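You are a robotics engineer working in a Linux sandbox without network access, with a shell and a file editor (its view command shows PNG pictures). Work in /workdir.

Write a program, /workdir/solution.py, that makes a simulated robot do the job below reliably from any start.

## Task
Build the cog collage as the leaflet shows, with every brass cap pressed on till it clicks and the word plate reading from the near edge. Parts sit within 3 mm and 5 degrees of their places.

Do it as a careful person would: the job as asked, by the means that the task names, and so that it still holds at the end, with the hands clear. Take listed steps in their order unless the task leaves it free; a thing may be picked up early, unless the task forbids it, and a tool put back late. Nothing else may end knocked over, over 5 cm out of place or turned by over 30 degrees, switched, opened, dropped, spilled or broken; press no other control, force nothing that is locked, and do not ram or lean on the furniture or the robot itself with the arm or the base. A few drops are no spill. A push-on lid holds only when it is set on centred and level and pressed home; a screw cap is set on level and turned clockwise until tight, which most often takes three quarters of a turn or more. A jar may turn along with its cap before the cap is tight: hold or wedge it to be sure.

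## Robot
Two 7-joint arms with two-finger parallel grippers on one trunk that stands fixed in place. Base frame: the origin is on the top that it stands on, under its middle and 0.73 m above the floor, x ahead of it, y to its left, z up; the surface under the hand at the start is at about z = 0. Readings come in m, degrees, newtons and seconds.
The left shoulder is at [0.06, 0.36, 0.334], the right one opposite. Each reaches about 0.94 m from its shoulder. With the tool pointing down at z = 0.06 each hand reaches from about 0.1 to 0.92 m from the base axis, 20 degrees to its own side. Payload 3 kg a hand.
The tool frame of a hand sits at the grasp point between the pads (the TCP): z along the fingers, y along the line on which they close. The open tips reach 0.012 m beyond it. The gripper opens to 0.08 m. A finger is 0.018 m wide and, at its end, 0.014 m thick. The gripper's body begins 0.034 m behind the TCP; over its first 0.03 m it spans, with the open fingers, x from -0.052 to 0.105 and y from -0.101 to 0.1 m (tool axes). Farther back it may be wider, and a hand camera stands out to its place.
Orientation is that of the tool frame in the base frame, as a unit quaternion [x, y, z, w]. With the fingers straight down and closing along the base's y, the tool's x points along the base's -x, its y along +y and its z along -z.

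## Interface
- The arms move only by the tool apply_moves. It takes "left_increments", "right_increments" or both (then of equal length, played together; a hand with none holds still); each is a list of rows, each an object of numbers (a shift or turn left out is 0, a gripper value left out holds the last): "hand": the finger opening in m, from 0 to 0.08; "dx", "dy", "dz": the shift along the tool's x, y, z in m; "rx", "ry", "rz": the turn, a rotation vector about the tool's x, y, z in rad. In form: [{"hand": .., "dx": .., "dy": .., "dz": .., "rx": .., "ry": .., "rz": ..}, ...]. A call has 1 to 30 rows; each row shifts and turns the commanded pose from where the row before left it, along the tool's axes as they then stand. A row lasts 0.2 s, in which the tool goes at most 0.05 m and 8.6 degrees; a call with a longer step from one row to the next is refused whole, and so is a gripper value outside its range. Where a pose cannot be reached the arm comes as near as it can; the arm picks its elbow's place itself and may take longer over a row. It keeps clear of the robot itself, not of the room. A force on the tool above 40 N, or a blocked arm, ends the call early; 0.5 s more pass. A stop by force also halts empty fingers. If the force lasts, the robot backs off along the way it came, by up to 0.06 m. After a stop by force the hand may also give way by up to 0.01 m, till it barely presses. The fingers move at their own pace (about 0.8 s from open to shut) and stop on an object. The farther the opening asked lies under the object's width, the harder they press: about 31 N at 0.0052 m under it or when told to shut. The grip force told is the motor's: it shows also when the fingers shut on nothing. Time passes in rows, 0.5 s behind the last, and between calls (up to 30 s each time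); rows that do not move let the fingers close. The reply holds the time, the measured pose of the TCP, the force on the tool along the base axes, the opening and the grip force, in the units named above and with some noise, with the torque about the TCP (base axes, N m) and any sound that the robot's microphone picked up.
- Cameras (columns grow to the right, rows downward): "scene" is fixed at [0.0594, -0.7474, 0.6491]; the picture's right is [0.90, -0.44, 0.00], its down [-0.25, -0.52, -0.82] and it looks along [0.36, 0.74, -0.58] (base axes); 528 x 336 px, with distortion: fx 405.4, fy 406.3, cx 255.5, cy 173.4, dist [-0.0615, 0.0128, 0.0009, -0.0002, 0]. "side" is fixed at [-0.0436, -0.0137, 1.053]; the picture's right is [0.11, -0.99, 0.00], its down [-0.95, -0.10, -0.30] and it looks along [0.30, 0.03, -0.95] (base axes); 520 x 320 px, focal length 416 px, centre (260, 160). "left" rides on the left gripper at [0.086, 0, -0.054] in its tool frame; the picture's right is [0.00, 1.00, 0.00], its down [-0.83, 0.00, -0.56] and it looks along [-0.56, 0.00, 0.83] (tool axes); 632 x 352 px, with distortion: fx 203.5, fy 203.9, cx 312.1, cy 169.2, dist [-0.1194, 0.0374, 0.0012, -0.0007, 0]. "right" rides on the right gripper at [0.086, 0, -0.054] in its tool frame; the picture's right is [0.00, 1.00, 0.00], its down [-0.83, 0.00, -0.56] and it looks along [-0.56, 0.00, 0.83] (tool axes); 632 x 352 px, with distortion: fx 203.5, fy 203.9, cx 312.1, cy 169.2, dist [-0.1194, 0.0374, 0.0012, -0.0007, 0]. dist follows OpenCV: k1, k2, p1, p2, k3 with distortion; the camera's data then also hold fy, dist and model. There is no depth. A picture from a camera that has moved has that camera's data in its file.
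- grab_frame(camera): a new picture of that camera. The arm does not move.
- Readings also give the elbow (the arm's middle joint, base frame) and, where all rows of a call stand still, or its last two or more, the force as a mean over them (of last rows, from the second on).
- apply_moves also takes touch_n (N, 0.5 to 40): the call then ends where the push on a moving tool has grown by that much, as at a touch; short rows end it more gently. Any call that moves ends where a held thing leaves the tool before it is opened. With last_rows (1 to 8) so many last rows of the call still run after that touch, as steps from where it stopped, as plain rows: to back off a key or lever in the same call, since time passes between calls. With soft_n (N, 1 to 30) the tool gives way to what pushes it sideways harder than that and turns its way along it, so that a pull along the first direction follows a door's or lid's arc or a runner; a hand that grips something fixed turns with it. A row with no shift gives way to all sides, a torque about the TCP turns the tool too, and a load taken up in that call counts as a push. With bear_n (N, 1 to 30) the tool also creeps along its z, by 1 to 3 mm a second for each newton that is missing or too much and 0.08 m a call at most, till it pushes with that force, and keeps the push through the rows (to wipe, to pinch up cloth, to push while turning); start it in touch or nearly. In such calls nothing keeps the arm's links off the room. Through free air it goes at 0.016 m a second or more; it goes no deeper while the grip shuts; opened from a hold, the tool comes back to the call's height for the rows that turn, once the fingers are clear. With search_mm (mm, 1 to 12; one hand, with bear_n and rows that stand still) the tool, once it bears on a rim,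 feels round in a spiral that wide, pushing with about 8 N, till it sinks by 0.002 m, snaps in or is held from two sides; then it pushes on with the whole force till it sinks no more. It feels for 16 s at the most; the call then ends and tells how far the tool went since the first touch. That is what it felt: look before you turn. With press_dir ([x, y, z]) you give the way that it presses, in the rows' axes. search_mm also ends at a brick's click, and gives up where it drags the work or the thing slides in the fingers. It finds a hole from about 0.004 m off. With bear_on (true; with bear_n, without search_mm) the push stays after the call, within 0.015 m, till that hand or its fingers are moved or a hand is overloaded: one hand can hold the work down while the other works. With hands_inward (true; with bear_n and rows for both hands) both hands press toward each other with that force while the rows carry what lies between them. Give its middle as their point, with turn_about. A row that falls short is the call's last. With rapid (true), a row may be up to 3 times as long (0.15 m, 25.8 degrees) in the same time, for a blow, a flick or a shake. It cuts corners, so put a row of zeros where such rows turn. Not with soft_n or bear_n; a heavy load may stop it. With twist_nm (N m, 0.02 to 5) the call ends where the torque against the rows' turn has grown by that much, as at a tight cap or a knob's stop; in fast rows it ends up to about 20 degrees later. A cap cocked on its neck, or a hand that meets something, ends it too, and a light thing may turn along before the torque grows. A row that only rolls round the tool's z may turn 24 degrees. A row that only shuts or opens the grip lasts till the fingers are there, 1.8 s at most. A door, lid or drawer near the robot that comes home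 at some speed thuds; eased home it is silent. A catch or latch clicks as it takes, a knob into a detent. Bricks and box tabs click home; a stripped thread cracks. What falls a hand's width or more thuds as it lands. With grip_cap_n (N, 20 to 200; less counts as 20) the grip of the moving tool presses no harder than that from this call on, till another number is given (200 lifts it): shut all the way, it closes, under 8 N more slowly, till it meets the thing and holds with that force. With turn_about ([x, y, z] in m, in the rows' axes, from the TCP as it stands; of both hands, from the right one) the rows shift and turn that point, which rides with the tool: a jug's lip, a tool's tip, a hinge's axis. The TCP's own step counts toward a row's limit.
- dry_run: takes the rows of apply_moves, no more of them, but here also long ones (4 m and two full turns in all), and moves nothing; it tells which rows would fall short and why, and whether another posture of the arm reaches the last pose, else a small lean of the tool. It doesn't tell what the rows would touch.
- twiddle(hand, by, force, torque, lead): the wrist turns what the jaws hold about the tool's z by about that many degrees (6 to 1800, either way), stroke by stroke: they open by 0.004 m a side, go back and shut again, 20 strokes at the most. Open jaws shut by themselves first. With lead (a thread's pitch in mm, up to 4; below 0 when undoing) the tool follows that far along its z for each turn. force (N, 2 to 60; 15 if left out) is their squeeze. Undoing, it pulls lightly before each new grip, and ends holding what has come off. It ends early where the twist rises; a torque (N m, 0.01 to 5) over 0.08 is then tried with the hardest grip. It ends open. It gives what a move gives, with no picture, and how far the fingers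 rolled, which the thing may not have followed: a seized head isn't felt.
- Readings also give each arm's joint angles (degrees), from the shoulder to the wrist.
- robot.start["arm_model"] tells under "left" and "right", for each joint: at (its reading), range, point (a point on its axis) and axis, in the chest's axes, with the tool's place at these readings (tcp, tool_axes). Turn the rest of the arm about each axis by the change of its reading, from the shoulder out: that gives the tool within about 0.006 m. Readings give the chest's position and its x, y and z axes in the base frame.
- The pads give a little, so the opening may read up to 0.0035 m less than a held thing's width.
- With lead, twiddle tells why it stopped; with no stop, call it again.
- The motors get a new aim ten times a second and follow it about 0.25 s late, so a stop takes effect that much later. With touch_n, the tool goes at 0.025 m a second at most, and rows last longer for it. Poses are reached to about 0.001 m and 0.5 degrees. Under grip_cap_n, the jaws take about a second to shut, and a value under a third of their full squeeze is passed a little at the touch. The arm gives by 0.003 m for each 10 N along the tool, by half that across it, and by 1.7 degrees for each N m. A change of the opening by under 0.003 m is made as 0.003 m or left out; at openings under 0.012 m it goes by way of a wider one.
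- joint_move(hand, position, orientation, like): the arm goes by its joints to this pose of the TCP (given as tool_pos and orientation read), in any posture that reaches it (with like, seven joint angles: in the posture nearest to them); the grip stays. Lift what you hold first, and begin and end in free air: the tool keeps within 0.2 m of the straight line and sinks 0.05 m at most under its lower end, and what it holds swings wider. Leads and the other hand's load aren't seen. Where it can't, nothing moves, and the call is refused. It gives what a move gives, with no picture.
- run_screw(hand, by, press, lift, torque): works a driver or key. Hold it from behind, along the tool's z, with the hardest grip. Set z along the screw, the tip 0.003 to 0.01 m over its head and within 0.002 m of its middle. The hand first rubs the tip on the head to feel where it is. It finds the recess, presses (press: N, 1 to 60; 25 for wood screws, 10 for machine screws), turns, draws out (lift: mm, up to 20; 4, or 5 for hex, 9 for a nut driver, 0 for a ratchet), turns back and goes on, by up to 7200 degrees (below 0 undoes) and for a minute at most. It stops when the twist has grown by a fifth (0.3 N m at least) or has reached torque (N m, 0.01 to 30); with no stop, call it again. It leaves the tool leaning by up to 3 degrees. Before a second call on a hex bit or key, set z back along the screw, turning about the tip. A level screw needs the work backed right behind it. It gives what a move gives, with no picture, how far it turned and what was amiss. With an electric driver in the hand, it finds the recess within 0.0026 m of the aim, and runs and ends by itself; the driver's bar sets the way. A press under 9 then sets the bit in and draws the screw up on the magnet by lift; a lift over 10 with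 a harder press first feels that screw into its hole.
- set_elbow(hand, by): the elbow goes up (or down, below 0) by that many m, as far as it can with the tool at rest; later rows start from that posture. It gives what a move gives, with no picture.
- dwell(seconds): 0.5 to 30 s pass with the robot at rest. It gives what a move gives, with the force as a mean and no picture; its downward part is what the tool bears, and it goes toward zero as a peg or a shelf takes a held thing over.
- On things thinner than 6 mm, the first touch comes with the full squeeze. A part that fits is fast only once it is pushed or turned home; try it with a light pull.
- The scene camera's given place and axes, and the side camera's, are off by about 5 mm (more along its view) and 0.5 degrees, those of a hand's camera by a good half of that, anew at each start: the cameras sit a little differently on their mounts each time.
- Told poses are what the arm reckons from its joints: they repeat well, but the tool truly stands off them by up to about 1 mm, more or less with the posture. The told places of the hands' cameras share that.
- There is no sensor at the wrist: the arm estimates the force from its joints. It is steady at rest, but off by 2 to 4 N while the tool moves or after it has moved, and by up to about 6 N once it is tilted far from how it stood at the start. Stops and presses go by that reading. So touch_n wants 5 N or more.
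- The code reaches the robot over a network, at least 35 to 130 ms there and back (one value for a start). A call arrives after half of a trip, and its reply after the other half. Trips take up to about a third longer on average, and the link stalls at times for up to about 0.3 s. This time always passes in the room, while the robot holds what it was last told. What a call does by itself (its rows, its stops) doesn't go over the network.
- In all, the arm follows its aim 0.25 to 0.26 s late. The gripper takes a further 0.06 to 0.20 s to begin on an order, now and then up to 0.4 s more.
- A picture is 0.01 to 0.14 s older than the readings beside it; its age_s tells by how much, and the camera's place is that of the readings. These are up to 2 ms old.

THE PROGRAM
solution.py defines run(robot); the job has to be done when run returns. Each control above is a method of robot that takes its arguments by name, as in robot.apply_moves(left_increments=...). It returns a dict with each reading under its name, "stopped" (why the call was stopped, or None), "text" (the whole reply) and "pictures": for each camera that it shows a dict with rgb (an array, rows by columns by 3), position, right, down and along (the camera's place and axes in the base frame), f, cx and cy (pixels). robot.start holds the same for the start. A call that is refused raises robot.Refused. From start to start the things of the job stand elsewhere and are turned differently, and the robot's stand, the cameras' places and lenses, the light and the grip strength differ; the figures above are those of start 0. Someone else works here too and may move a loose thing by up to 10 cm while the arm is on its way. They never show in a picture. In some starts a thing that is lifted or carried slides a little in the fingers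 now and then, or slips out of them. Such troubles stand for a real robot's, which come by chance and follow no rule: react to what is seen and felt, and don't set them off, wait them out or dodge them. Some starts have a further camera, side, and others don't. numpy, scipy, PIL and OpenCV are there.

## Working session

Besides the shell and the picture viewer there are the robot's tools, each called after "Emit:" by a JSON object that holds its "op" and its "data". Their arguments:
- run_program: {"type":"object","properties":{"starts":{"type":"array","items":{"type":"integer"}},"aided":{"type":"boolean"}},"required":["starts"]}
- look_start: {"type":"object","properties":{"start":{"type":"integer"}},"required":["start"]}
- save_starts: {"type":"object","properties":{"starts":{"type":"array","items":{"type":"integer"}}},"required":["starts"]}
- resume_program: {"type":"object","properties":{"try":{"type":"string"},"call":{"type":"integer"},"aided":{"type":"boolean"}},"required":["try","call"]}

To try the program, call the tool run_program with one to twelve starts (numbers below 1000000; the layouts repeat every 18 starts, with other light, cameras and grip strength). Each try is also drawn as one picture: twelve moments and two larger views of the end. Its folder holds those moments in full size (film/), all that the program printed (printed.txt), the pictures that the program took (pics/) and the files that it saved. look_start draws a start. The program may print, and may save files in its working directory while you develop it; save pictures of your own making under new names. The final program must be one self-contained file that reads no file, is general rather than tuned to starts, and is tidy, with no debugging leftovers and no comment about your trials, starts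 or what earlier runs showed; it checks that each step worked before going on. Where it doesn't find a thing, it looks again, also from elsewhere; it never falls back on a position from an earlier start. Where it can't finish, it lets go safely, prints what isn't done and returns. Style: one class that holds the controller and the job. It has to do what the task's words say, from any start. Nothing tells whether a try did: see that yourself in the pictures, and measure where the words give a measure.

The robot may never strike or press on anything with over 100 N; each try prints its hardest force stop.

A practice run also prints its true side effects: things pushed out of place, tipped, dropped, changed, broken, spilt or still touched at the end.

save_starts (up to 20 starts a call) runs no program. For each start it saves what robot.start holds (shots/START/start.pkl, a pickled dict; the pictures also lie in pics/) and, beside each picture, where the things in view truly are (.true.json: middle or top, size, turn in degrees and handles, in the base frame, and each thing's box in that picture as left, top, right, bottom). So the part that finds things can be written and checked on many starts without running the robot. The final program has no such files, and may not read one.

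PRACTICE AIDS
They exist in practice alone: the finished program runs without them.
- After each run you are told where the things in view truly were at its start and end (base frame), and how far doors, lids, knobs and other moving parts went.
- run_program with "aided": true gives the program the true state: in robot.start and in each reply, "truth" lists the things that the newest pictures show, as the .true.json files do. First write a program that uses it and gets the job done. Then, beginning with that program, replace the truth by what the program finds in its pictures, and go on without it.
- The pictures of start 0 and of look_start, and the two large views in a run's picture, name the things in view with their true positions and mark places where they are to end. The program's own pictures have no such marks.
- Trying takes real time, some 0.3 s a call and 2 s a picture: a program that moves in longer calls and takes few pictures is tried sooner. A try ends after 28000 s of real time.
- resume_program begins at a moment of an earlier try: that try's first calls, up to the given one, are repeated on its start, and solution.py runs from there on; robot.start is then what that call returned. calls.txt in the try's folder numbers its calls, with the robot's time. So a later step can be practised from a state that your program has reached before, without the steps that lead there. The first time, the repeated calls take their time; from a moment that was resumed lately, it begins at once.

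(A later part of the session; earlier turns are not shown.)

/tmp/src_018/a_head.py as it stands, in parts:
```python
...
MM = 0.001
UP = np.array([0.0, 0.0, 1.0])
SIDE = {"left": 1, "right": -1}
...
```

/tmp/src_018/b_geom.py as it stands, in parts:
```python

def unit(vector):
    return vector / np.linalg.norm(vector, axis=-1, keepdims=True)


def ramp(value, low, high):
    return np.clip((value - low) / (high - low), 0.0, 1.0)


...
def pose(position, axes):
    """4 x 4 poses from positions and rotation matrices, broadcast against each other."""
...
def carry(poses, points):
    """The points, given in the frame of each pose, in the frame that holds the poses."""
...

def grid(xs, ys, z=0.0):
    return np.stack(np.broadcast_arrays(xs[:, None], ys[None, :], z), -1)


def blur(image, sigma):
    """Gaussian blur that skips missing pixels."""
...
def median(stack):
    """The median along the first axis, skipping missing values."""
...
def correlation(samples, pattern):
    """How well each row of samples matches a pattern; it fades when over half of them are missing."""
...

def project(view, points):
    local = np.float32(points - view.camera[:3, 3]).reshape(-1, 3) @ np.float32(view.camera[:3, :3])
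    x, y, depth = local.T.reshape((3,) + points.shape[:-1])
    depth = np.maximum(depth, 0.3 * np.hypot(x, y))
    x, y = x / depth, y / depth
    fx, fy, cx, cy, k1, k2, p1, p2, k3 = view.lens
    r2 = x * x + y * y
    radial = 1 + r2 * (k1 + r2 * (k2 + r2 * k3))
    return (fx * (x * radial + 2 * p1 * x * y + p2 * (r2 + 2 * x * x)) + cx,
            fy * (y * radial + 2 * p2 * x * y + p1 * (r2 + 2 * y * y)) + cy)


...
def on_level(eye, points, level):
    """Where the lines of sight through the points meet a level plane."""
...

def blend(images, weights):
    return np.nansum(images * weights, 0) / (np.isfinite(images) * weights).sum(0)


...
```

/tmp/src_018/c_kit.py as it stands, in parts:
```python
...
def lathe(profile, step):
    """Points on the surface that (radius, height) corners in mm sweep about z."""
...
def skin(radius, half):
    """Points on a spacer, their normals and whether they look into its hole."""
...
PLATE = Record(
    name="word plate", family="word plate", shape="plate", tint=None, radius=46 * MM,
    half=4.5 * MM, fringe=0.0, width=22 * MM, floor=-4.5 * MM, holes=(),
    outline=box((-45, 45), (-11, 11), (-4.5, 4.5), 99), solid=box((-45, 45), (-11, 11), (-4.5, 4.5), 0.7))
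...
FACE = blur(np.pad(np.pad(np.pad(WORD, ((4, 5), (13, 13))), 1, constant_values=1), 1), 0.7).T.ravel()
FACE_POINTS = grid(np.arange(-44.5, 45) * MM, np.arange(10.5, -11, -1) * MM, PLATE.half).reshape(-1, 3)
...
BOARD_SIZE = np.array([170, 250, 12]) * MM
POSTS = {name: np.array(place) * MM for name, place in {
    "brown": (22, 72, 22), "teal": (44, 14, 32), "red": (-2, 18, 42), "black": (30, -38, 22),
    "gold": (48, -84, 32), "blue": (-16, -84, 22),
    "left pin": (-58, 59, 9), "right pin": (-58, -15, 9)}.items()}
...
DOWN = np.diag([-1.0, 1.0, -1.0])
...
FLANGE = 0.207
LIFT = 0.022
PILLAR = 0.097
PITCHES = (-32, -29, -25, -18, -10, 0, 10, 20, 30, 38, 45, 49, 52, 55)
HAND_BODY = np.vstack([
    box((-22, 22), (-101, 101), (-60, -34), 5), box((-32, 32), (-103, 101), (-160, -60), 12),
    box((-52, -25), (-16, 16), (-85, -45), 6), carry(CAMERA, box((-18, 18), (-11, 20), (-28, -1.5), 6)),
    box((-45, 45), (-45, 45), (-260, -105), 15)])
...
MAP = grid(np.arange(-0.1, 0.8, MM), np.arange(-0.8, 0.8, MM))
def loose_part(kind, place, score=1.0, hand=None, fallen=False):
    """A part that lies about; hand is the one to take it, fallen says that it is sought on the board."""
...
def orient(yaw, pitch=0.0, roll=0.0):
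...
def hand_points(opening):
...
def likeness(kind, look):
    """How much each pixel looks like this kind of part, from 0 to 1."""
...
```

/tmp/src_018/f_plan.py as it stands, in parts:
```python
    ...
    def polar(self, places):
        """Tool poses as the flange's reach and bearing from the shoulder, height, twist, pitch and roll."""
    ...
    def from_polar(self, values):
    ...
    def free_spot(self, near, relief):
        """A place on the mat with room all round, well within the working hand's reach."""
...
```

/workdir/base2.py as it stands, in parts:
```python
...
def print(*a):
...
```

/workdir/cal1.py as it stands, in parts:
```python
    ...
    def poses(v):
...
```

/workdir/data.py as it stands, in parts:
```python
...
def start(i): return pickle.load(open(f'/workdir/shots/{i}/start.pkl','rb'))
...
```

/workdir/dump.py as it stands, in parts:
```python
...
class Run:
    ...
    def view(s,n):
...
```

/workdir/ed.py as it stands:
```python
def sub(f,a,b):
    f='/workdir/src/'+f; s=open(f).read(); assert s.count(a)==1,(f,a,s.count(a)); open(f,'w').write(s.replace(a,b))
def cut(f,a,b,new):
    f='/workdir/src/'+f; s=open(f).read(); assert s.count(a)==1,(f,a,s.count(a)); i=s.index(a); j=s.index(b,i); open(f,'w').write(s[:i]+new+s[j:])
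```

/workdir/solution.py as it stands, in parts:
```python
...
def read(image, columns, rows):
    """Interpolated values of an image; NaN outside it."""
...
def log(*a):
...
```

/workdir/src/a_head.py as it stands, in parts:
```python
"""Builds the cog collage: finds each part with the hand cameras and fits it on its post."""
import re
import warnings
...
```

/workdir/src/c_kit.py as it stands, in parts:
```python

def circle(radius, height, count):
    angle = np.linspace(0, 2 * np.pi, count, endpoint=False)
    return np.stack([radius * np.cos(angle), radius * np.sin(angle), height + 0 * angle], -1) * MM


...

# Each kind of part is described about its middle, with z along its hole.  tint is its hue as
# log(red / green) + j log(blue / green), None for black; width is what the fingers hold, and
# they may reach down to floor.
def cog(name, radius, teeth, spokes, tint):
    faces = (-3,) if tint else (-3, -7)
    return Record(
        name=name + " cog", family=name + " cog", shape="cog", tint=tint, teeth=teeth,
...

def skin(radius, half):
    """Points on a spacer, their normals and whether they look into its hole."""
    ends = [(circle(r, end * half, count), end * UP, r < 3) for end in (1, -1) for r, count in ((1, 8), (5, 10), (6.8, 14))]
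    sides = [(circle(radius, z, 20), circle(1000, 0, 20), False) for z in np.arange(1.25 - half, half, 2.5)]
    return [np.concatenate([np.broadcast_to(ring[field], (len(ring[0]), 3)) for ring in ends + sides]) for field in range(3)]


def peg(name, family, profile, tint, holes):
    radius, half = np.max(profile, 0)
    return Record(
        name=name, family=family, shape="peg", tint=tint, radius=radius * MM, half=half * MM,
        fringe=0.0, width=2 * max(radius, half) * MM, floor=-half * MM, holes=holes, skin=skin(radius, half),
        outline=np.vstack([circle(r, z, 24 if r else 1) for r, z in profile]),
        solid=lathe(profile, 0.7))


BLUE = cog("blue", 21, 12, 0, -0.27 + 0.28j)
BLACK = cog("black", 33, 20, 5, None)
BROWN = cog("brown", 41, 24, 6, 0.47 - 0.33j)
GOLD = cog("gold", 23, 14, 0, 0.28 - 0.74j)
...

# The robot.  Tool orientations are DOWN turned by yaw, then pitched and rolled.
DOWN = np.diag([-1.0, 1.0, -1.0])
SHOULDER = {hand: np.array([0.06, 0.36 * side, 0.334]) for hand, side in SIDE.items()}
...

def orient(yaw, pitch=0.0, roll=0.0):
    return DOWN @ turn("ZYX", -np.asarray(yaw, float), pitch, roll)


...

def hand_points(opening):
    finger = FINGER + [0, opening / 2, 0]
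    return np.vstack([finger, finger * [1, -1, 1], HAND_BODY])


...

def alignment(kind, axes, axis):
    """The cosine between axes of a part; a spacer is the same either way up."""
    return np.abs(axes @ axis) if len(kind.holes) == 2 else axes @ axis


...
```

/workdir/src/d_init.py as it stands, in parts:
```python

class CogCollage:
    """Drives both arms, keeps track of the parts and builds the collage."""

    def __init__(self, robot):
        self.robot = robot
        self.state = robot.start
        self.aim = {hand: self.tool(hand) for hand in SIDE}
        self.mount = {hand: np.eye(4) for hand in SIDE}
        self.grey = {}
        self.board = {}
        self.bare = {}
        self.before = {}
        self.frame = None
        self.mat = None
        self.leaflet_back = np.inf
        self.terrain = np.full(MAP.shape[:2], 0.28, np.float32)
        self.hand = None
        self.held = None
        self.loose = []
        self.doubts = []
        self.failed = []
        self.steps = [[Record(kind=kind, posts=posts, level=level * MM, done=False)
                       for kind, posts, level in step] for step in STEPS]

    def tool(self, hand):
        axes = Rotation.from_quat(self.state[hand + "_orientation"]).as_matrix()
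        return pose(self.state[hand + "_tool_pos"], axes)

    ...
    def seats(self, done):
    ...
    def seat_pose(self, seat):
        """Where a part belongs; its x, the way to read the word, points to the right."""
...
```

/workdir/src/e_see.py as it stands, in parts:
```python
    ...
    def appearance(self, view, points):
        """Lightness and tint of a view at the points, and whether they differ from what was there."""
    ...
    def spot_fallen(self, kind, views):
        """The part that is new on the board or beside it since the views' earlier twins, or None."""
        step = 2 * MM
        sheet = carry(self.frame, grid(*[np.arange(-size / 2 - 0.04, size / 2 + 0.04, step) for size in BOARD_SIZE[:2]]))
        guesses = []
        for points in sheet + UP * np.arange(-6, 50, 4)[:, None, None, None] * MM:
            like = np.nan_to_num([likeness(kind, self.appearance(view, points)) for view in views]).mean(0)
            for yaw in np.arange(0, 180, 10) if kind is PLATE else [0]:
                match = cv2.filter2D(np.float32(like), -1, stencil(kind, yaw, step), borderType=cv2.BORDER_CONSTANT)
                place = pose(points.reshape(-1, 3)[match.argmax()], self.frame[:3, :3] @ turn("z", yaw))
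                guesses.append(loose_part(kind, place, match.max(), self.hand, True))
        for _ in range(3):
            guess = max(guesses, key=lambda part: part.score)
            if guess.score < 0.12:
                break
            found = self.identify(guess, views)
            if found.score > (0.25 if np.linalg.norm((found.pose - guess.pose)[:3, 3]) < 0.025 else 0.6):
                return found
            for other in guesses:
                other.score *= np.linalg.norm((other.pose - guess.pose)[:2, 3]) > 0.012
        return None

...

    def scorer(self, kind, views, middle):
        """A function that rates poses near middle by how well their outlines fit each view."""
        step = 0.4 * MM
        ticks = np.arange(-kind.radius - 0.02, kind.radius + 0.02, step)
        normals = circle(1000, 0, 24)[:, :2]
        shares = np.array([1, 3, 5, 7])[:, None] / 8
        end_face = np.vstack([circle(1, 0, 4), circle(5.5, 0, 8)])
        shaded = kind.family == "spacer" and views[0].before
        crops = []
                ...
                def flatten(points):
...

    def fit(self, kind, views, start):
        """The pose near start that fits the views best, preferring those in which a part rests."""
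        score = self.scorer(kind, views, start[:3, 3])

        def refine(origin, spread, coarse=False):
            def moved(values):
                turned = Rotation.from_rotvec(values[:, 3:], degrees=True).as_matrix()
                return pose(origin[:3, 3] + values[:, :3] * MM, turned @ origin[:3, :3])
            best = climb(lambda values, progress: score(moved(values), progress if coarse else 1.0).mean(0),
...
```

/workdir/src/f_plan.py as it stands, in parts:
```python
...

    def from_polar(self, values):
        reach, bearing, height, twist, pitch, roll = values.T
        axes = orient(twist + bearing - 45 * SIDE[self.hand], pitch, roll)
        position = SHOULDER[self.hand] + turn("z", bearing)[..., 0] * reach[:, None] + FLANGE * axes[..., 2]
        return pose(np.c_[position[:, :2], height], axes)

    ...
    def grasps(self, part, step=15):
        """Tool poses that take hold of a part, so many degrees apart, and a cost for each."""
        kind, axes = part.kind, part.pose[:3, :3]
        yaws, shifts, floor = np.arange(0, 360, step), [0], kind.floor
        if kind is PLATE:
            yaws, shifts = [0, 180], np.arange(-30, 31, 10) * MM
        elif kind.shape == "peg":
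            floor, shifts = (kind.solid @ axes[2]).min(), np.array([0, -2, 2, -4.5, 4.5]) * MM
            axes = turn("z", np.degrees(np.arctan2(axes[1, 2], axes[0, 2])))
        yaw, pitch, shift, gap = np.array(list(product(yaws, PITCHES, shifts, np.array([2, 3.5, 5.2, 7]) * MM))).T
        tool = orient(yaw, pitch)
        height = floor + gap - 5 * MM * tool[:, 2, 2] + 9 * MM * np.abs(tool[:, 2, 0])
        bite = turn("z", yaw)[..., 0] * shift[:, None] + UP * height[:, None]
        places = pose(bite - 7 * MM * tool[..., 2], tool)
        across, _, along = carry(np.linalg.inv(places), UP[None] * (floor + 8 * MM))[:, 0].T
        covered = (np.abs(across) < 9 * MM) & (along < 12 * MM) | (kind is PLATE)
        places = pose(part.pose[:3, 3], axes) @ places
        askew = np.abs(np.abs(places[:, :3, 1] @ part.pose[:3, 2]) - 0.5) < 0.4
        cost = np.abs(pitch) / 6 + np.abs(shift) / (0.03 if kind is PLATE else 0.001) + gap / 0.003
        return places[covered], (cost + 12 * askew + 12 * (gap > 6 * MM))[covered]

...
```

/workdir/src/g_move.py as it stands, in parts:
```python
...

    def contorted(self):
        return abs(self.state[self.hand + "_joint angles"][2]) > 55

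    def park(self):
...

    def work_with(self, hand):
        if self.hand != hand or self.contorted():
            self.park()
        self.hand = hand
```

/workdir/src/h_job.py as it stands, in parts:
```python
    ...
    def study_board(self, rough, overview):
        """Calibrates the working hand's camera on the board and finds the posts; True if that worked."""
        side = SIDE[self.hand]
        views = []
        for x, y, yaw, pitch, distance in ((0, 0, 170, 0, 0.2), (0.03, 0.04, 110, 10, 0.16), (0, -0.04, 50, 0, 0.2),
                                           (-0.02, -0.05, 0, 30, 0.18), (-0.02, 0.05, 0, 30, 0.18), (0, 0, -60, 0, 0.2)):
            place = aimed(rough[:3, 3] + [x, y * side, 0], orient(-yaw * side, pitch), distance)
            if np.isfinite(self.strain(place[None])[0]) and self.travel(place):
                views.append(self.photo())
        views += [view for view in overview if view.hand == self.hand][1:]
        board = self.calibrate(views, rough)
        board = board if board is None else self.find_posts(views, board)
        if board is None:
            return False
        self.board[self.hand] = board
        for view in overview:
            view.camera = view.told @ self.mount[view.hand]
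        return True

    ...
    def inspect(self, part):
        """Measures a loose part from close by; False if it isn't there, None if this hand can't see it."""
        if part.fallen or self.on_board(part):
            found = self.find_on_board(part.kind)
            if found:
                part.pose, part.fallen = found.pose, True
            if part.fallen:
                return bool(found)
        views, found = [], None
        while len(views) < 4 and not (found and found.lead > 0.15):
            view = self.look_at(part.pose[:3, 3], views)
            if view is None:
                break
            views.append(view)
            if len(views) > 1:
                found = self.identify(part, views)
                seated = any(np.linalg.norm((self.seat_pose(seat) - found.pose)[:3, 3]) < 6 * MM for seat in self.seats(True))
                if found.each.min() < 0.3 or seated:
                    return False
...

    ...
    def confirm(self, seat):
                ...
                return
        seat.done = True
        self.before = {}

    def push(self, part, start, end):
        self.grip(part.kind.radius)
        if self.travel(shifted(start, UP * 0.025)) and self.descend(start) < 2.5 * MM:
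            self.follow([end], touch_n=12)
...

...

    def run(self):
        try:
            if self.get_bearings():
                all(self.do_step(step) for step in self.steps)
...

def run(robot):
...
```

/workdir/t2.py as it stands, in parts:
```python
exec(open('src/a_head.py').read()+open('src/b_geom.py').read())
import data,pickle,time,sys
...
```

```bash
cd /workdir; cp -r src /tmp/src_019a; ./mk.sh final; awk 'length>118 {print FILENAME": "FNR": "$0}' src/[a-h]_*.py; cat > lint.py <<'E'
import ast,re,sys
src=open('/workdir/solution.py').read(); tree=ast.parse(src)
words=re.findall(r'[A-Za-z_]\w*',src)
from collections import Counter
C=Counter(words)
for n in ast.walk(tree):
    if isinstance(n,(ast.FunctionDef,ast.ClassDef)):
        if C[n.name]<2 and n.name not in('__init__',): print('unused def',n.name)
        if isinstance(n,ast.FunctionDef):
            loads={x.id for x in ast.walk(n) if isinstance(x,ast.Name) and isinstance(x.ctx,ast.Load)}
            for x in ast.walk(n):
                if isinstance(x,ast.Name) and isinstance(x.ctx,ast.Store) and x.id not in loads and x.id!='_': print('unused local',n.name,x.id)
            for a in n.args.args:
                if a.arg not in loads and a.arg not in('_','self'): print('unused arg',n.name,a.arg)
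for n in tree.body:
    if isinstance(n,ast.Assign):
        for x in ast.walk(n.targets[0]):
            if isinstance(x,ast.Name) and C[x.id]<2: print('unused const',x.id)
    if isinstance(n,(ast.Import,ast.ImportFrom)):
        for a in n.names:
            if C[a.asname or a.name]<2: print('unused import',a.name)
for n in [x for x in tree.body if isinstance(x,ast.FunctionDef)]+[y for x in tree.body if isinstance(x,ast.ClassDef) for y in x.body if isinstance(y,ast.FunctionDef)]:
    if not ast.get_docstring(n): print('no doc',n.name,n.end_lineno-n.lineno+1,end='; ')
print(); print(len(src.split('\n')),'lines', max(map(len,src.split('\n'))))
E
python lint.py; cat mk.sh
```

```text
1359 solution.py
src/b_geom.py: 40:     return pose(start[:3, 3] + share * way, Rotation.from_rotvec(share * angle, degrees=True).as_matrix() @ start[:3, :3])
src/c_kit.py: 37:     ends = [(circle(r, end * half, count), end * UP, r < 3) for end in (1, -1) for r, count in ((1, 8), (5, 10), (6.8, 14))]
src/c_kit.py: 39:     return [np.concatenate([np.broadcast_to(ring[field], (len(ring[0]), 3)) for ring in ends + sides]) for field in range(3)]
src/e_see.py: 164:         sheet = carry(self.frame, grid(*[np.arange(-size / 2 - 0.04, size / 2 + 0.04, step) for size in BOARD_SIZE[:2]]))
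src/e_see.py: 202:                     shadow = on_level(view.camera[:3, 3], carry(self.seat_pose(seat), seat.kind.solid), self.frame[2, 3] + 6 * MM)
src/e_see.py: 251:                 ends = np.int32((ends[:, 1::-1] * np.linalg.norm(sight) / np.maximum(ends[:, 2:], MM) - ticks[0]) / step)
src/e_see.py: 297:                     value += (0.3 * hole - 0.15 if end in kind.holes else -0.2 * hole) * ramp(-end * local[:, 2, 2], 0.2, 0.5)
src/f_plan.py: 27:         tight, loose = [cv2.dilate(heights, cv2.getStructuringElement(cv2.MORPH_ELLIPSE, (size, size))) for size in (4, 11)]
src/f_plan.py: 55:             room = np.linalg.norm((carry(places, HAND_BODY[::5]) - shoulder)[..., :2], axis=-1).min(-1) - PILLAR - 0.012
src/f_plan.py: 83:             count = max(np.hypot(reach, height) / 0.03, abs(bearing) / 3.5, np.linalg.norm([twist + bearing, pitch, roll]) / 7.5)
src/f_plan.py: 110:             cost += 10 * (np.abs(options - failed).max((2, 3)).min(1) < 0.2) * (np.abs(options - failed)[..., 3].max(2).min(1) < 0.015)
src/f_plan.py: 216:         for heading, way in product(facing + np.arange(0, 360, 180 if kind is PLATE else 30), np.arange(8, 65, 4) * MM):
src/h_job.py: 23:                                            (-0.02, -0.05, 0, 30, 0.18), (-0.02, 0.05, 0, 30, 0.18), (0, 0, -60, 0, 0.2)):
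src/h_job.py: 121:                 seated = any(np.linalg.norm((self.seat_pose(seat) - found.pose)[:3, 3]) < 6 * MM for seat in self.seats(True))
src/h_job.py: 250:         awkward = found and (part.pose[2, 2] < 0.99 or np.linalg.norm(self.free_spot(middle, relief) - middle) > 0.025)
no doc unit 2; no doc ramp 2; no doc wrap 2; no doc shifted 2; no doc grid 2; no doc project 10; no doc blend 2; no doc circle 3; no doc cog 8; no doc peg 7; no doc orient 2; no doc hand_points 3; no doc run 4; no doc __init__ 20; no doc tool 3; no doc opening 2; no doc seats 2; no doc from_polar 5; no doc grip 2; no doc contorted 2; no doc work_with 4; no doc on_board 2; no doc above 2; no doc push 8; no doc nearer_hand 2; no doc run 12; 
1360 lines 135
#!/bin/sh
cd /workdir
if [ "$1" = final ]; then cat src/[a-y]_*.py > solution.py; else cat src/[a-z]_*.py > solution.py; fi
python -c "import ast;ast.parse(open('solution.py').read())" && wc -l solution.py
```

```bash
cd /workdir; cat > /tmp/e.py <<'E'
import sys; sys.path.insert(0,'/workdir')
from ed import *
sub('a_head.py','''"""Builds the cog collage: finds each part with the hand cameras and fits it on its post."""
''','''"""Builds the cog collage.

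The hand cameras find the board, its posts and the loose parts.  Each part is then measured from
close by, taken by the nearer hand and lowered over its post by feel, in the leaflet's order.
Poses are 4 x 4 matrices in the base frame, lengths are in m and angles in degrees.
"""
''')
# geometry
sub('b_geom.py','''def unit(vector):
''','''# -------------------------------------------------------------------- geometry and images

def unit(vector):
''')
sub('b_geom.py','''def ramp(value, low, high):
''','''def ramp(value, low, high):
    """0 at low, 1 at high and level beyond them."""
''')
sub('b_geom.py','''    return pose(start[:3, 3] + share * way, Rotation.from_rotvec(share * angle, degrees=True).as_matrix() @ start[:3, :3])
''','''    turns = Rotation.from_rotvec(share * angle, degrees=True).as_matrix()
    return pose(start[:3, 3] + share * way, turns @ start[:3, :3])
''')
sub('b_geom.py','''def grid(xs, ys, z=0.0):
''','''def gap(first, second):
    """The distance between two poses."""
    return np.linalg.norm(first[:3, 3] - second[:3, 3])


def grid(xs, ys, z=0.0):
''')
sub('b_geom.py','''def project(view, points):
''','''def project(view, points):
    """The columns and rows at which a view shows the points."""
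''')
sub('b_geom.py','''def blend(images, weights):
''','''def blend(images, weights):
    """The weighted mean of images, skipping missing pixels."""
''')
# kit
sub('c_kit.py','''def circle(radius, height, count):
''','''# -------------------------------------------------------------------- the kit and the robot

def circle(radius, height, count):
    """Points round z, at a radius and a height in mm."""
''')
cut('c_kit.py','def skin(radius, half):','BLUE = cog','''def skin(radius, half):
    """Points on a spacer, their normals and whether they look into its hole."""
    rings = [(circle(r, end * half, count), end * UP, r < 3)
             for end in (1, -1) for r, count in ((1, 8), (5, 10), (6.8, 14))]
    rings += [(circle(radius, z, 20), circle(1000, 0, 20), False) for z in np.arange(1.25 - half, half, 2.5)]
    return [np.concatenate([np.broadcast_to(ring[field], ring[0].shape) for ring in rings]) for field in range(3)]


def peg(name, family, profile, tint, holes):
    """A small round part; holes names the ends that are open."""
    radius, half = np.max(profile, 0)
    return Record(
        name=name, family=family, shape="peg", tint=tint, radius=radius * MM, half=half * MM,
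        fringe=0.0, width=2 * max(radius, half) * MM, floor=-half * MM, holes=holes, skin=skin(radius, half),
        outline=np.vstack([circle(r, z, 24 if r else 1) for r, z in profile]),
        solid=lathe(profile, 0.7))


''')
sub('c_kit.py','''# Each kind of part is described about its middle, with z along its hole.  tint is its hue as
# log(red / green) + j log(blue / green), None for black; width is what the fingers hold, and
# they may reach down to floor.
def cog(name, radius, teeth, spokes, tint):
''','''# Each kind of part is described about its middle, with z along its hole.  tint is its hue as
# log(red / green) + j log(blue / green), None for black; half is half its height; width is what
# the fingers hold, and they may reach down to floor.
def cog(name, radius, teeth, spokes, tint):
    """A toothed disc under a hub."""
''')
sub('c_kit.py','''# The robot.  Tool orientations are DOWN turned by yaw, then pitched and rolled.
''','''# The robot.  FLANGE lies that far behind the TCP, PILLAR is the radius of an arm's base and LIFT the
# length of the straight way to a grasp.  Height maps have a cell for each point of MAP.
''')
sub('c_kit.py','''def orient(yaw, pitch=0.0, roll=0.0):
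''','''def orient(yaw, pitch=0.0, roll=0.0):
    """Tool axes: pointing down, turned by yaw, then pitched and rolled."""
''')
sub('c_kit.py','''def hand_points(opening):
''','''def hand_points(opening):
    """Points on the gripper at this opening, in the tool's frame."""
''')
# class
sub('d_init.py','''class CogCollage:
''','''# -------------------------------------------------------------------- the controller

class CogCollage:
''')
cut('d_init.py','        self.robot = robot','        self.steps','''        self.robot = robot
        self.state = robot.start
        self.hand = None                                     # the working hand
        self.held = None                                     # the part between its fingers
        self.aim = {hand: self.tool(hand) for hand in SIDE}  # each hand's commanded pose
        self.mount = {hand: np.eye(4) for hand in SIDE}      # corrections of the cameras' places
        self.grey = {}                                       # the mat's colour in each camera
        self.board = {}                                      # the board's pose as each hand measured it
        self.frame = None                                    # the mean of those poses
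        self.bare = {}                                       # each hand's picture of the empty board
        self.before = {}                                     # its pictures since the board last changed
        self.mat = None
        self.leaflet_back = np.inf
        self.terrain = np.full(MAP.shape[:2], 0.28, np.float32)
        self.loose = []                                      # parts that lie about
        self.doubts = []                                     # sightings that a closer look didn't bear out
        self.failed = []                                     # tool poses that didn't work
''')
sub('d_init.py','''    def tool(self, hand):
''','''    def tool(self, hand):
        """A hand's measured pose."""
''')
# seeing
sub('e_see.py','''        sheet = carry(self.frame, grid(*[np.arange(-size / 2 - 0.04, size / 2 + 0.04, step) for size in BOARD_SIZE[:2]]))
''','''        xs, ys = [np.arange(-size / 2 - 0.04, size / 2 + 0.04, step) for size in BOARD_SIZE[:2]]
        sheet = carry(self.frame, grid(xs, ys))
''')
sub('e_see.py','''            if found.score > (0.25 if np.linalg.norm((found.pose - guess.pose)[:3, 3]) < 0.025 else 0.6):
''','''            if found.score > (0.25 if gap(found.pose, guess.pose) < 0.025 else 0.6):
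''')
sub('e_see.py','''                    shadow = on_level(view.camera[:3, 3], carry(self.seat_pose(seat), seat.kind.solid), self.frame[2, 3] + 6 * MM)
''','''                    body = carry(self.seat_pose(seat), seat.kind.solid)
                    shadow = on_level(view.camera[:3, 3], body, self.frame[2, 3] + 6 * MM)
''')
cut('e_see.py','    def scorer(self, kind, views, middle):','    def fit(self, kind, views, start):','''    def close_up(self, kind, view, middle):
        """The piece of a view round middle, as if the camera were aimed at it, in three degrees of sharpness."""
        step = 0.4 * MM
        ticks = np.arange(-kind.radius - 0.02, kind.radius + 0.02, step)
        sight = middle - view.camera[:3, 3]
        distance, across = np.linalg.norm(sight), unit(np.cross(view.camera[:3, 1], sight))
        frame = pose(view.camera[:3, 3], np.stack([across, np.cross(unit(sight), across), unit(sight)], 1))
        look = self.appearance(view, carry(frame, grid(ticks, ticks, distance)))
        like = likeness(kind, look)
        if not kind.tint:
            like = np.maximum(like * (kind is PLATE), np.clip(-look.light / 0.6, -0.5, 2) * look.new)
        fine = (look.light + look.tint.real - look.tint.imag) if kind is PLATE else like
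        crop = Record(inverse=np.linalg.inv(frame), distance=distance, corner=ticks[0], step=step, light=look.light,
                      likes=[blur(image, sigma) + 0 * image for image, sigma in ((like, 4), (fine, 2), (fine, 1))])
        if kind.family == "spacer" and view.before:  # The posts may stand in front of it.
            for post in POSTS.values():
                ends = flatten(crop, self.board[view.hand], np.array([post * (1 - UP), post]))
                ends = np.int32((ends[:, ::-1] - crop.corner) / step)
                cv2.line(crop.light, *ends.tolist(), np.nan, round(6.5 * MM / step))
        return crop

    def scorer(self, kind, views, middle):
        """A function that rates poses near middle in each view, more sharply as progress goes to 1."""
        crops = [self.close_up(kind, view, middle) for view in views]

        def score(poses, progress=1.0):
            stage = min(int(progress * 3.5), 2)
            if kind is PLATE and stage:
                return np.array([face_score(crop, poses, stage) for crop in crops])
            rate = shading_score if kind.family == "spacer" and views[0].before else outline_score
            return np.array([rate(kind, crop, poses, stage) for crop in crops])
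        return score

''')
open('/workdir/src/c_kit.py','a').write('''def flatten(crop, poses, points):
    """Where points of a part at these poses lie in a close-up."""
    points = carry(crop.inverse @ poses, points)
    return points[..., :2] * crop.distance / np.maximum(points[..., 2:], MM)


def look_up(crop, image, flat):
    """The values of one of a close-up's images at these places in it."""
    pixels = ((flat - crop.corner) / crop.step).reshape(len(flat), -1, 2)
    return read(image, pixels[..., 1], pixels[..., 0]).reshape(flat.shape[:-1])


def face_score(crop, poses, stage):
    """How well the plate's lettering fits a close-up at each pose."""
    return correlation(look_up(crop, crop.likes[stage], flatten(crop, poses, FACE_POINTS)), FACE)


def shading_score(kind, crop, poses, stage):
    """How well a spacer's light top, dark side and hole fit a close-up; on the board it has no clear outline."""
    points, facing, hollow = kind.skin
    flat = flatten(crop, poses, points)
    shade = np.where(hollow[:, 0], -1.3, 0.25 - 0.8 * (1 - poses[:, 2, :3] @ facing.T) ** 2.5)
    miss = np.abs(look_up(crop, crop.light, flat) - shade) / (0.3 - 0.3 * np.minimum(shade, 0))
    evidence = look_up(crop, crop.likes[stage], flat) - ramp(miss, 0.3, 1.2)
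    weight = np.maximum(-(crop.inverse @ poses)[:, 2, :3] @ facing.T - 0.15, 0)
    seen = np.maximum((weight * np.isfinite(evidence)).sum(1), 0.6 * weight.sum(1))
    return np.nansum(evidence * weight, 1) / seen


def outline_score(kind, crop, poses, stage):
    """How well a part's outline, and at last its holes, fit a close-up at each pose."""
    band = (3 * MM, 1.6 * MM, 0.9 * MM)[stage] + kind.fringe
    flat = flatten(crop, poses, kind.outline)
    corners = np.take_along_axis(flat, (flat @ circle(1000, 0, 24)[:, :2].T).argmax(1)[..., None], 1)
    sides = np.roll(corners, -1, 1) - corners
    outward = unit(sides[..., ::-1] * [1, -1] + 1e-9)[:, :, None]
    rim = corners[:, :, None] + sides[:, :, None] * np.array([1, 3, 5, 7])[:, None] / 8
    inside, outside = [look_up(crop, crop.likes[stage], rim + way * band * outward) for way in (-1, 1)]
    lengths = np.linalg.norm(sides, axis=-1)[..., None] + 0 * rim[..., 0]
    seen = np.maximum((lengths * np.isfinite(inside - outside)).sum((1, 2)), 0.5 * lengths.sum((1, 2)))
    value = np.nansum(np.clip(inside - outside, -1, 1) * lengths, (1, 2)) / seen
    for end in (1, -1) if kind.holes and stage == 2 else ():
        spots = np.vstack([circle(1, 0, 4), circle(5.5, 0, 8)]) + UP * end * kind.half
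        face = look_up(crop, crop.light, flatten(crop, poses, spots))
        hole = np.nan_to_num(ramp(np.median(face[:, 4:], 1) - face[:, :4].mean(1), 0.15, 0.9))
        in_view = ramp(-end * (crop.inverse @ poses)[:, 2, 2], 0.2, 0.5)
        value += (0.3 * hole - 0.15 if end in kind.holes else -0.2 * hole) * in_view
    return value


''')
sub('c_kit.py','''def alignment(kind, axes, axis):''','''# -------------------------------------------------------------------- how the parts look

def alignment(kind, axes, axis):''')
# planning
sub('f_plan.py','''        tight, loose = [cv2.dilate(heights, cv2.getStructuringElement(cv2.MORPH_ELLIPSE, (size, size))) for size in (4, 11)]
''','''        tight, loose = [cv2.dilate(heights, cv2.getStructuringElement(cv2.MORPH_ELLIPSE, (size, size)))
                        for size in (4, 11)]
''')
sub('f_plan.py','''    def from_polar(self, values):
''','''    def from_polar(self, values):
        """The inverse of polar."""
''')
sub('f_plan.py','''            room = np.linalg.norm((carry(places, HAND_BODY[::5]) - shoulder)[..., :2], axis=-1).min(-1) - PILLAR - 0.012
''','''            body = carry(places, HAND_BODY[::5]) - shoulder
            room = np.linalg.norm(body[..., :2], axis=-1).min(-1) - PILLAR - 0.012
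''')
sub('f_plan.py','''            count = max(np.hypot(reach, height) / 0.03, abs(bearing) / 3.5, np.linalg.norm([twist + bearing, pitch, roll]) / 7.5)
''','''            angle = np.linalg.norm([twist + bearing, pitch, roll])
            count = max(np.hypot(reach, height) / 0.03, abs(bearing) / 3.5, angle / 7.5)
''')
sub('f_plan.py','''            cost += 10 * (np.abs(options - failed).max((2, 3)).min(1) < 0.2) * (np.abs(options - failed)[..., 3].max(2).min(1) < 0.015)
''','''            change = np.abs(options - failed)
            cost += 10 * (change.max((2, 3)).min(1) < 0.2) * (change[..., 3].max(2).min(1) < 0.015)
''')
sub('f_plan.py','''        for heading, way in product(facing + np.arange(0, 360, 180 if kind is PLATE else 30), np.arange(8, 65, 4) * MM):
''','''        headings = facing + np.arange(0, 360, 180 if kind is PLATE else 30)
        for heading, way in product(headings, np.arange(8, 65, 4) * MM):
''')
sub('f_plan.py','''        yaw, pitch, shift, gap = np.array(list(product(yaws, PITCHES, shifts, np.array([2, 3.5, 5.2, 7]) * MM))).T
        tool = orient(yaw, pitch)
        height = floor + gap - 5''','''        yaw, pitch, shift, air = np.array(list(product(yaws, PITCHES, shifts, np.array([2, 3.5, 5.2, 7]) * MM))).T
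        tool = orient(yaw, pitch)
        height = floor + air - 5''')
sub('f_plan.py','''+ gap / 0.003
        return places[covered], (cost + 12 * askew + 12 * (gap > 6 * MM))[covered]''','''+ air / 0.003
        return places[covered], (cost + 12 * askew + 12 * (air > 6 * MM))[covered]''')
# moving, job
sub('g_move.py','''    def contorted(self):
''','''    def contorted(self):
        """Whether the working arm's elbow has swung far to the side."""
''')
sub('g_move.py','''    def work_with(self, hand):
''','''    def work_with(self, hand):
        """Makes this hand the working one, with the other out of its way."""
''')
sub('h_job.py','''        for x, y, yaw, pitch, distance in ((0, 0, 170, 0, 0.2), (0.03, 0.04, 110, 10, 0.16), (0, -0.04, 50, 0, 0.2),
                                           (-0.02, -0.05, 0, 30, 0.18), (-0.02, 0.05, 0, 30, 0.18), (0, 0, -60, 0, 0.2)):
''','''        for x, y, yaw, pitch, distance in (
                (0, 0, 170, 0, 0.2), (0.03, 0.04, 110, 10, 0.16), (0, -0.04, 50, 0, 0.2),
                (-0.02, -0.05, 0, 30, 0.18), (-0.02, 0.05, 0, 30, 0.18), (0, 0, -60, 0, 0.2)):
''')
sub('h_job.py','''                seated = any(np.linalg.norm((self.seat_pose(seat) - found.pose)[:3, 3]) < 6 * MM for seat in self.seats(True))
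''','''                seated = any(gap(self.seat_pose(seat), found.pose) < 6 * MM for seat in self.seats(True))
''')
sub('h_job.py','''        awkward = found and (part.pose[2, 2] < 0.99 or np.linalg.norm(self.free_spot(middle, relief) - middle) > 0.025)
''','''        cramped = np.linalg.norm(self.free_spot(middle, relief) - middle) > 0.025
        awkward = found and (part.pose[2, 2] < 0.99 or cramped)
''')
sub('h_job.py','''    def push(self, part, start, end):
''','''    def push(self, part, start, end):
        """Slides a part over the mat with the fingers' edges."""
''')
sub('h_job.py','''    def run(self):
''','''    def run(self):
        """Does the steps in their order, clears the hands and tells what is left."""
''')
E
python /tmp/e.py; ./mk.sh final; python lint.py;  awk 'length>120 {print FILENAME": "FNR": "$0}' src/[a-h]_*.py; grep -n "gap" solution.py; cp o1.txt /tmp/o1.old; cp o2.txt /tmp/o2.old;  (K=spacer OMP_NUM_THREADS=1 python t21.py 018_start19 018_start33 018_start20 018_start21 > o1.txt &  OMP_NUM_THREADS=1 python t21.py 018_start27 018_start34 > o2.txt; wait); diff o1.txt /tmp/o1.old; cat o2.txt
```

```text
1416 solution.py
no doc unit 2; no doc wrap 2; no doc shifted 2; no doc grid 2; no doc run 4; no doc __init__ 20; no doc opening 2; no doc seats 2; no doc grip 2; no doc on_board 2; no doc above 2; no doc nearer_hand 2; 
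1417 lines 118
73:def gap(first, second):
639:            if found.score > (0.25 if gap(found.pose, guess.pose) < 0.025 else 0.6):
1229:                seated = any(gap(self.seat_pose(seat), found.pose) < 6 * MM for seat in self.seats(True))
018_start27
3 black cog black  [ 0.34 -0.05  0.03] id 0.83 [ 0.1  0.1 -0.9] tilt 0/0 [0.95 0.9  0.63]
6 blue cog blue   [ 0.29 -0.1   0.03] id 0.79 [-0.1 -0.4 -2.7] tilt 7/0 [0.87 0.92 0.74]
11 brown cog brown  [0.33 0.06 0.03] id 0.81 [ 0.1  0.4 -0.9] tilt 0/0 [0.79 0.83 0.81]
14 short spacer short  [ 0.36 -0.09  0.03] id 0.41 [ 0.2  0.9 -0.5] tilt 9/0 [0.39 0.33 0.66]
19 tall spacer tall   [0.31 0.01 0.03] id 0.57 [1.3 0.  0.9] tilt 10/0 [0.67 0.67 0.51]
22 short spacer short  [0.35 0.   0.03] id 0.32 [-1.   1.  -1.5] tilt 13/0 [0.16 0.57 0.37]
27 gold cog gold   [ 0.36 -0.09  0.04] id 0.75 [-0.6  1.1 -0.3] tilt 4/0 [0.84 0.83 0.73]
31 teal cog teal   [0.35 0.   0.04] id 0.86 [ 0.   0.  -0.8] tilt 3/0 [0.92 0.96 0.86]
34 red cog red c  [0.31 0.01 0.05] id 0.88 [ 0.1  0.4 -0.3] tilt 1/0 [0.96 0.93 0.9 ]
52 word plate black  [0.25 0.01 0.03] id 0.57 [-0.3  2.9 -1.4] tilt 0/0 [0.54 0.58 0.58]
018_start34
2 blue cog blue   [ 0.29 -0.09  0.03] id 0.80 [-0.2 -1.6 -2.1] tilt 5/0 [0.87 0.91 0.76]
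5 black cog black  [ 0.34 -0.05  0.03] id 0.91 [ 0.4 -0.5  0.3] tilt 0/0 [0.98 0.97 0.77]
8 brown cog brown  [0.33 0.06 0.03] id 0.83 [ 0.5 -0.5  0.3] tilt 0/0 [0.86 0.81 0.82]
11 short spacer short  [ 0.36 -0.09  0.03] id 0.48 [-0.9 -1.3  0.3] tilt 0/0 [0.67 0.26 0.51]
16 tall spacer tall   [0.31 0.01 0.03] id 0.53 [ 0.7 -0.8  0.3] tilt 0/0 [0.72 0.63 0.25]
21 short spacer none ('short cog spacer', [0.354, 0.004, 0.028], 0)
26 gold cog gold   [ 0.36 -0.09  0.04] id 0.74 [-0.7  0.8  0.6] tilt 3/0 [0.85 0.79 0.74]
29 teal cog teal   [0.35 0.   0.04] id 0.84 [ 0.4 -1.5 -1. ] tilt 3/0 [0.85 0.96 0.85]
32 red cog red c  [0.31 0.01 0.05] id 0.87 [ 0.5 -0.7 -0.1] tilt 1/0 [0.95 0.93 0.89]
48 word plate black  [0.25 0.01 0.03] id 0.79 [-0.3 -0.2 -0.2] tilt 0/0 [0.78 0.83 0.74]
```

```bash
cd /workdir; cat > /tmp/e.py <<'E'
import sys; sys.path.insert(0,'/workdir')
from ed import *
cut('h_job.py','''        if found:
            error = np.linalg.inv(self.seat_pose(seat)) @ found.pose''','        seat.done = True','''        if found and found.score > 0.4:
            error = np.linalg.inv(self.seat_pose(seat)) @ found.pose
            raised = seat.kind.shape != "peg" and (np.linalg.norm(error[2, :2]) > 0.2 or error[2, 3] > 3.5 * MM)
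            if raised or np.linalg.norm(error[:2, 3]) > 7 * MM:
                self.loose.append(loose_part(seat.kind, found.pose, 2.0, self.hand, True))
                return
''')
E
python /tmp/e.py; OMP_NUM_THREADS=1 timeout 500 python t9.py 5 13 2>&1 | tail -40 | cut -c1-150; ./mk.sh
```

```text
start 5   29s
start 13   26s
1525 solution.py
```

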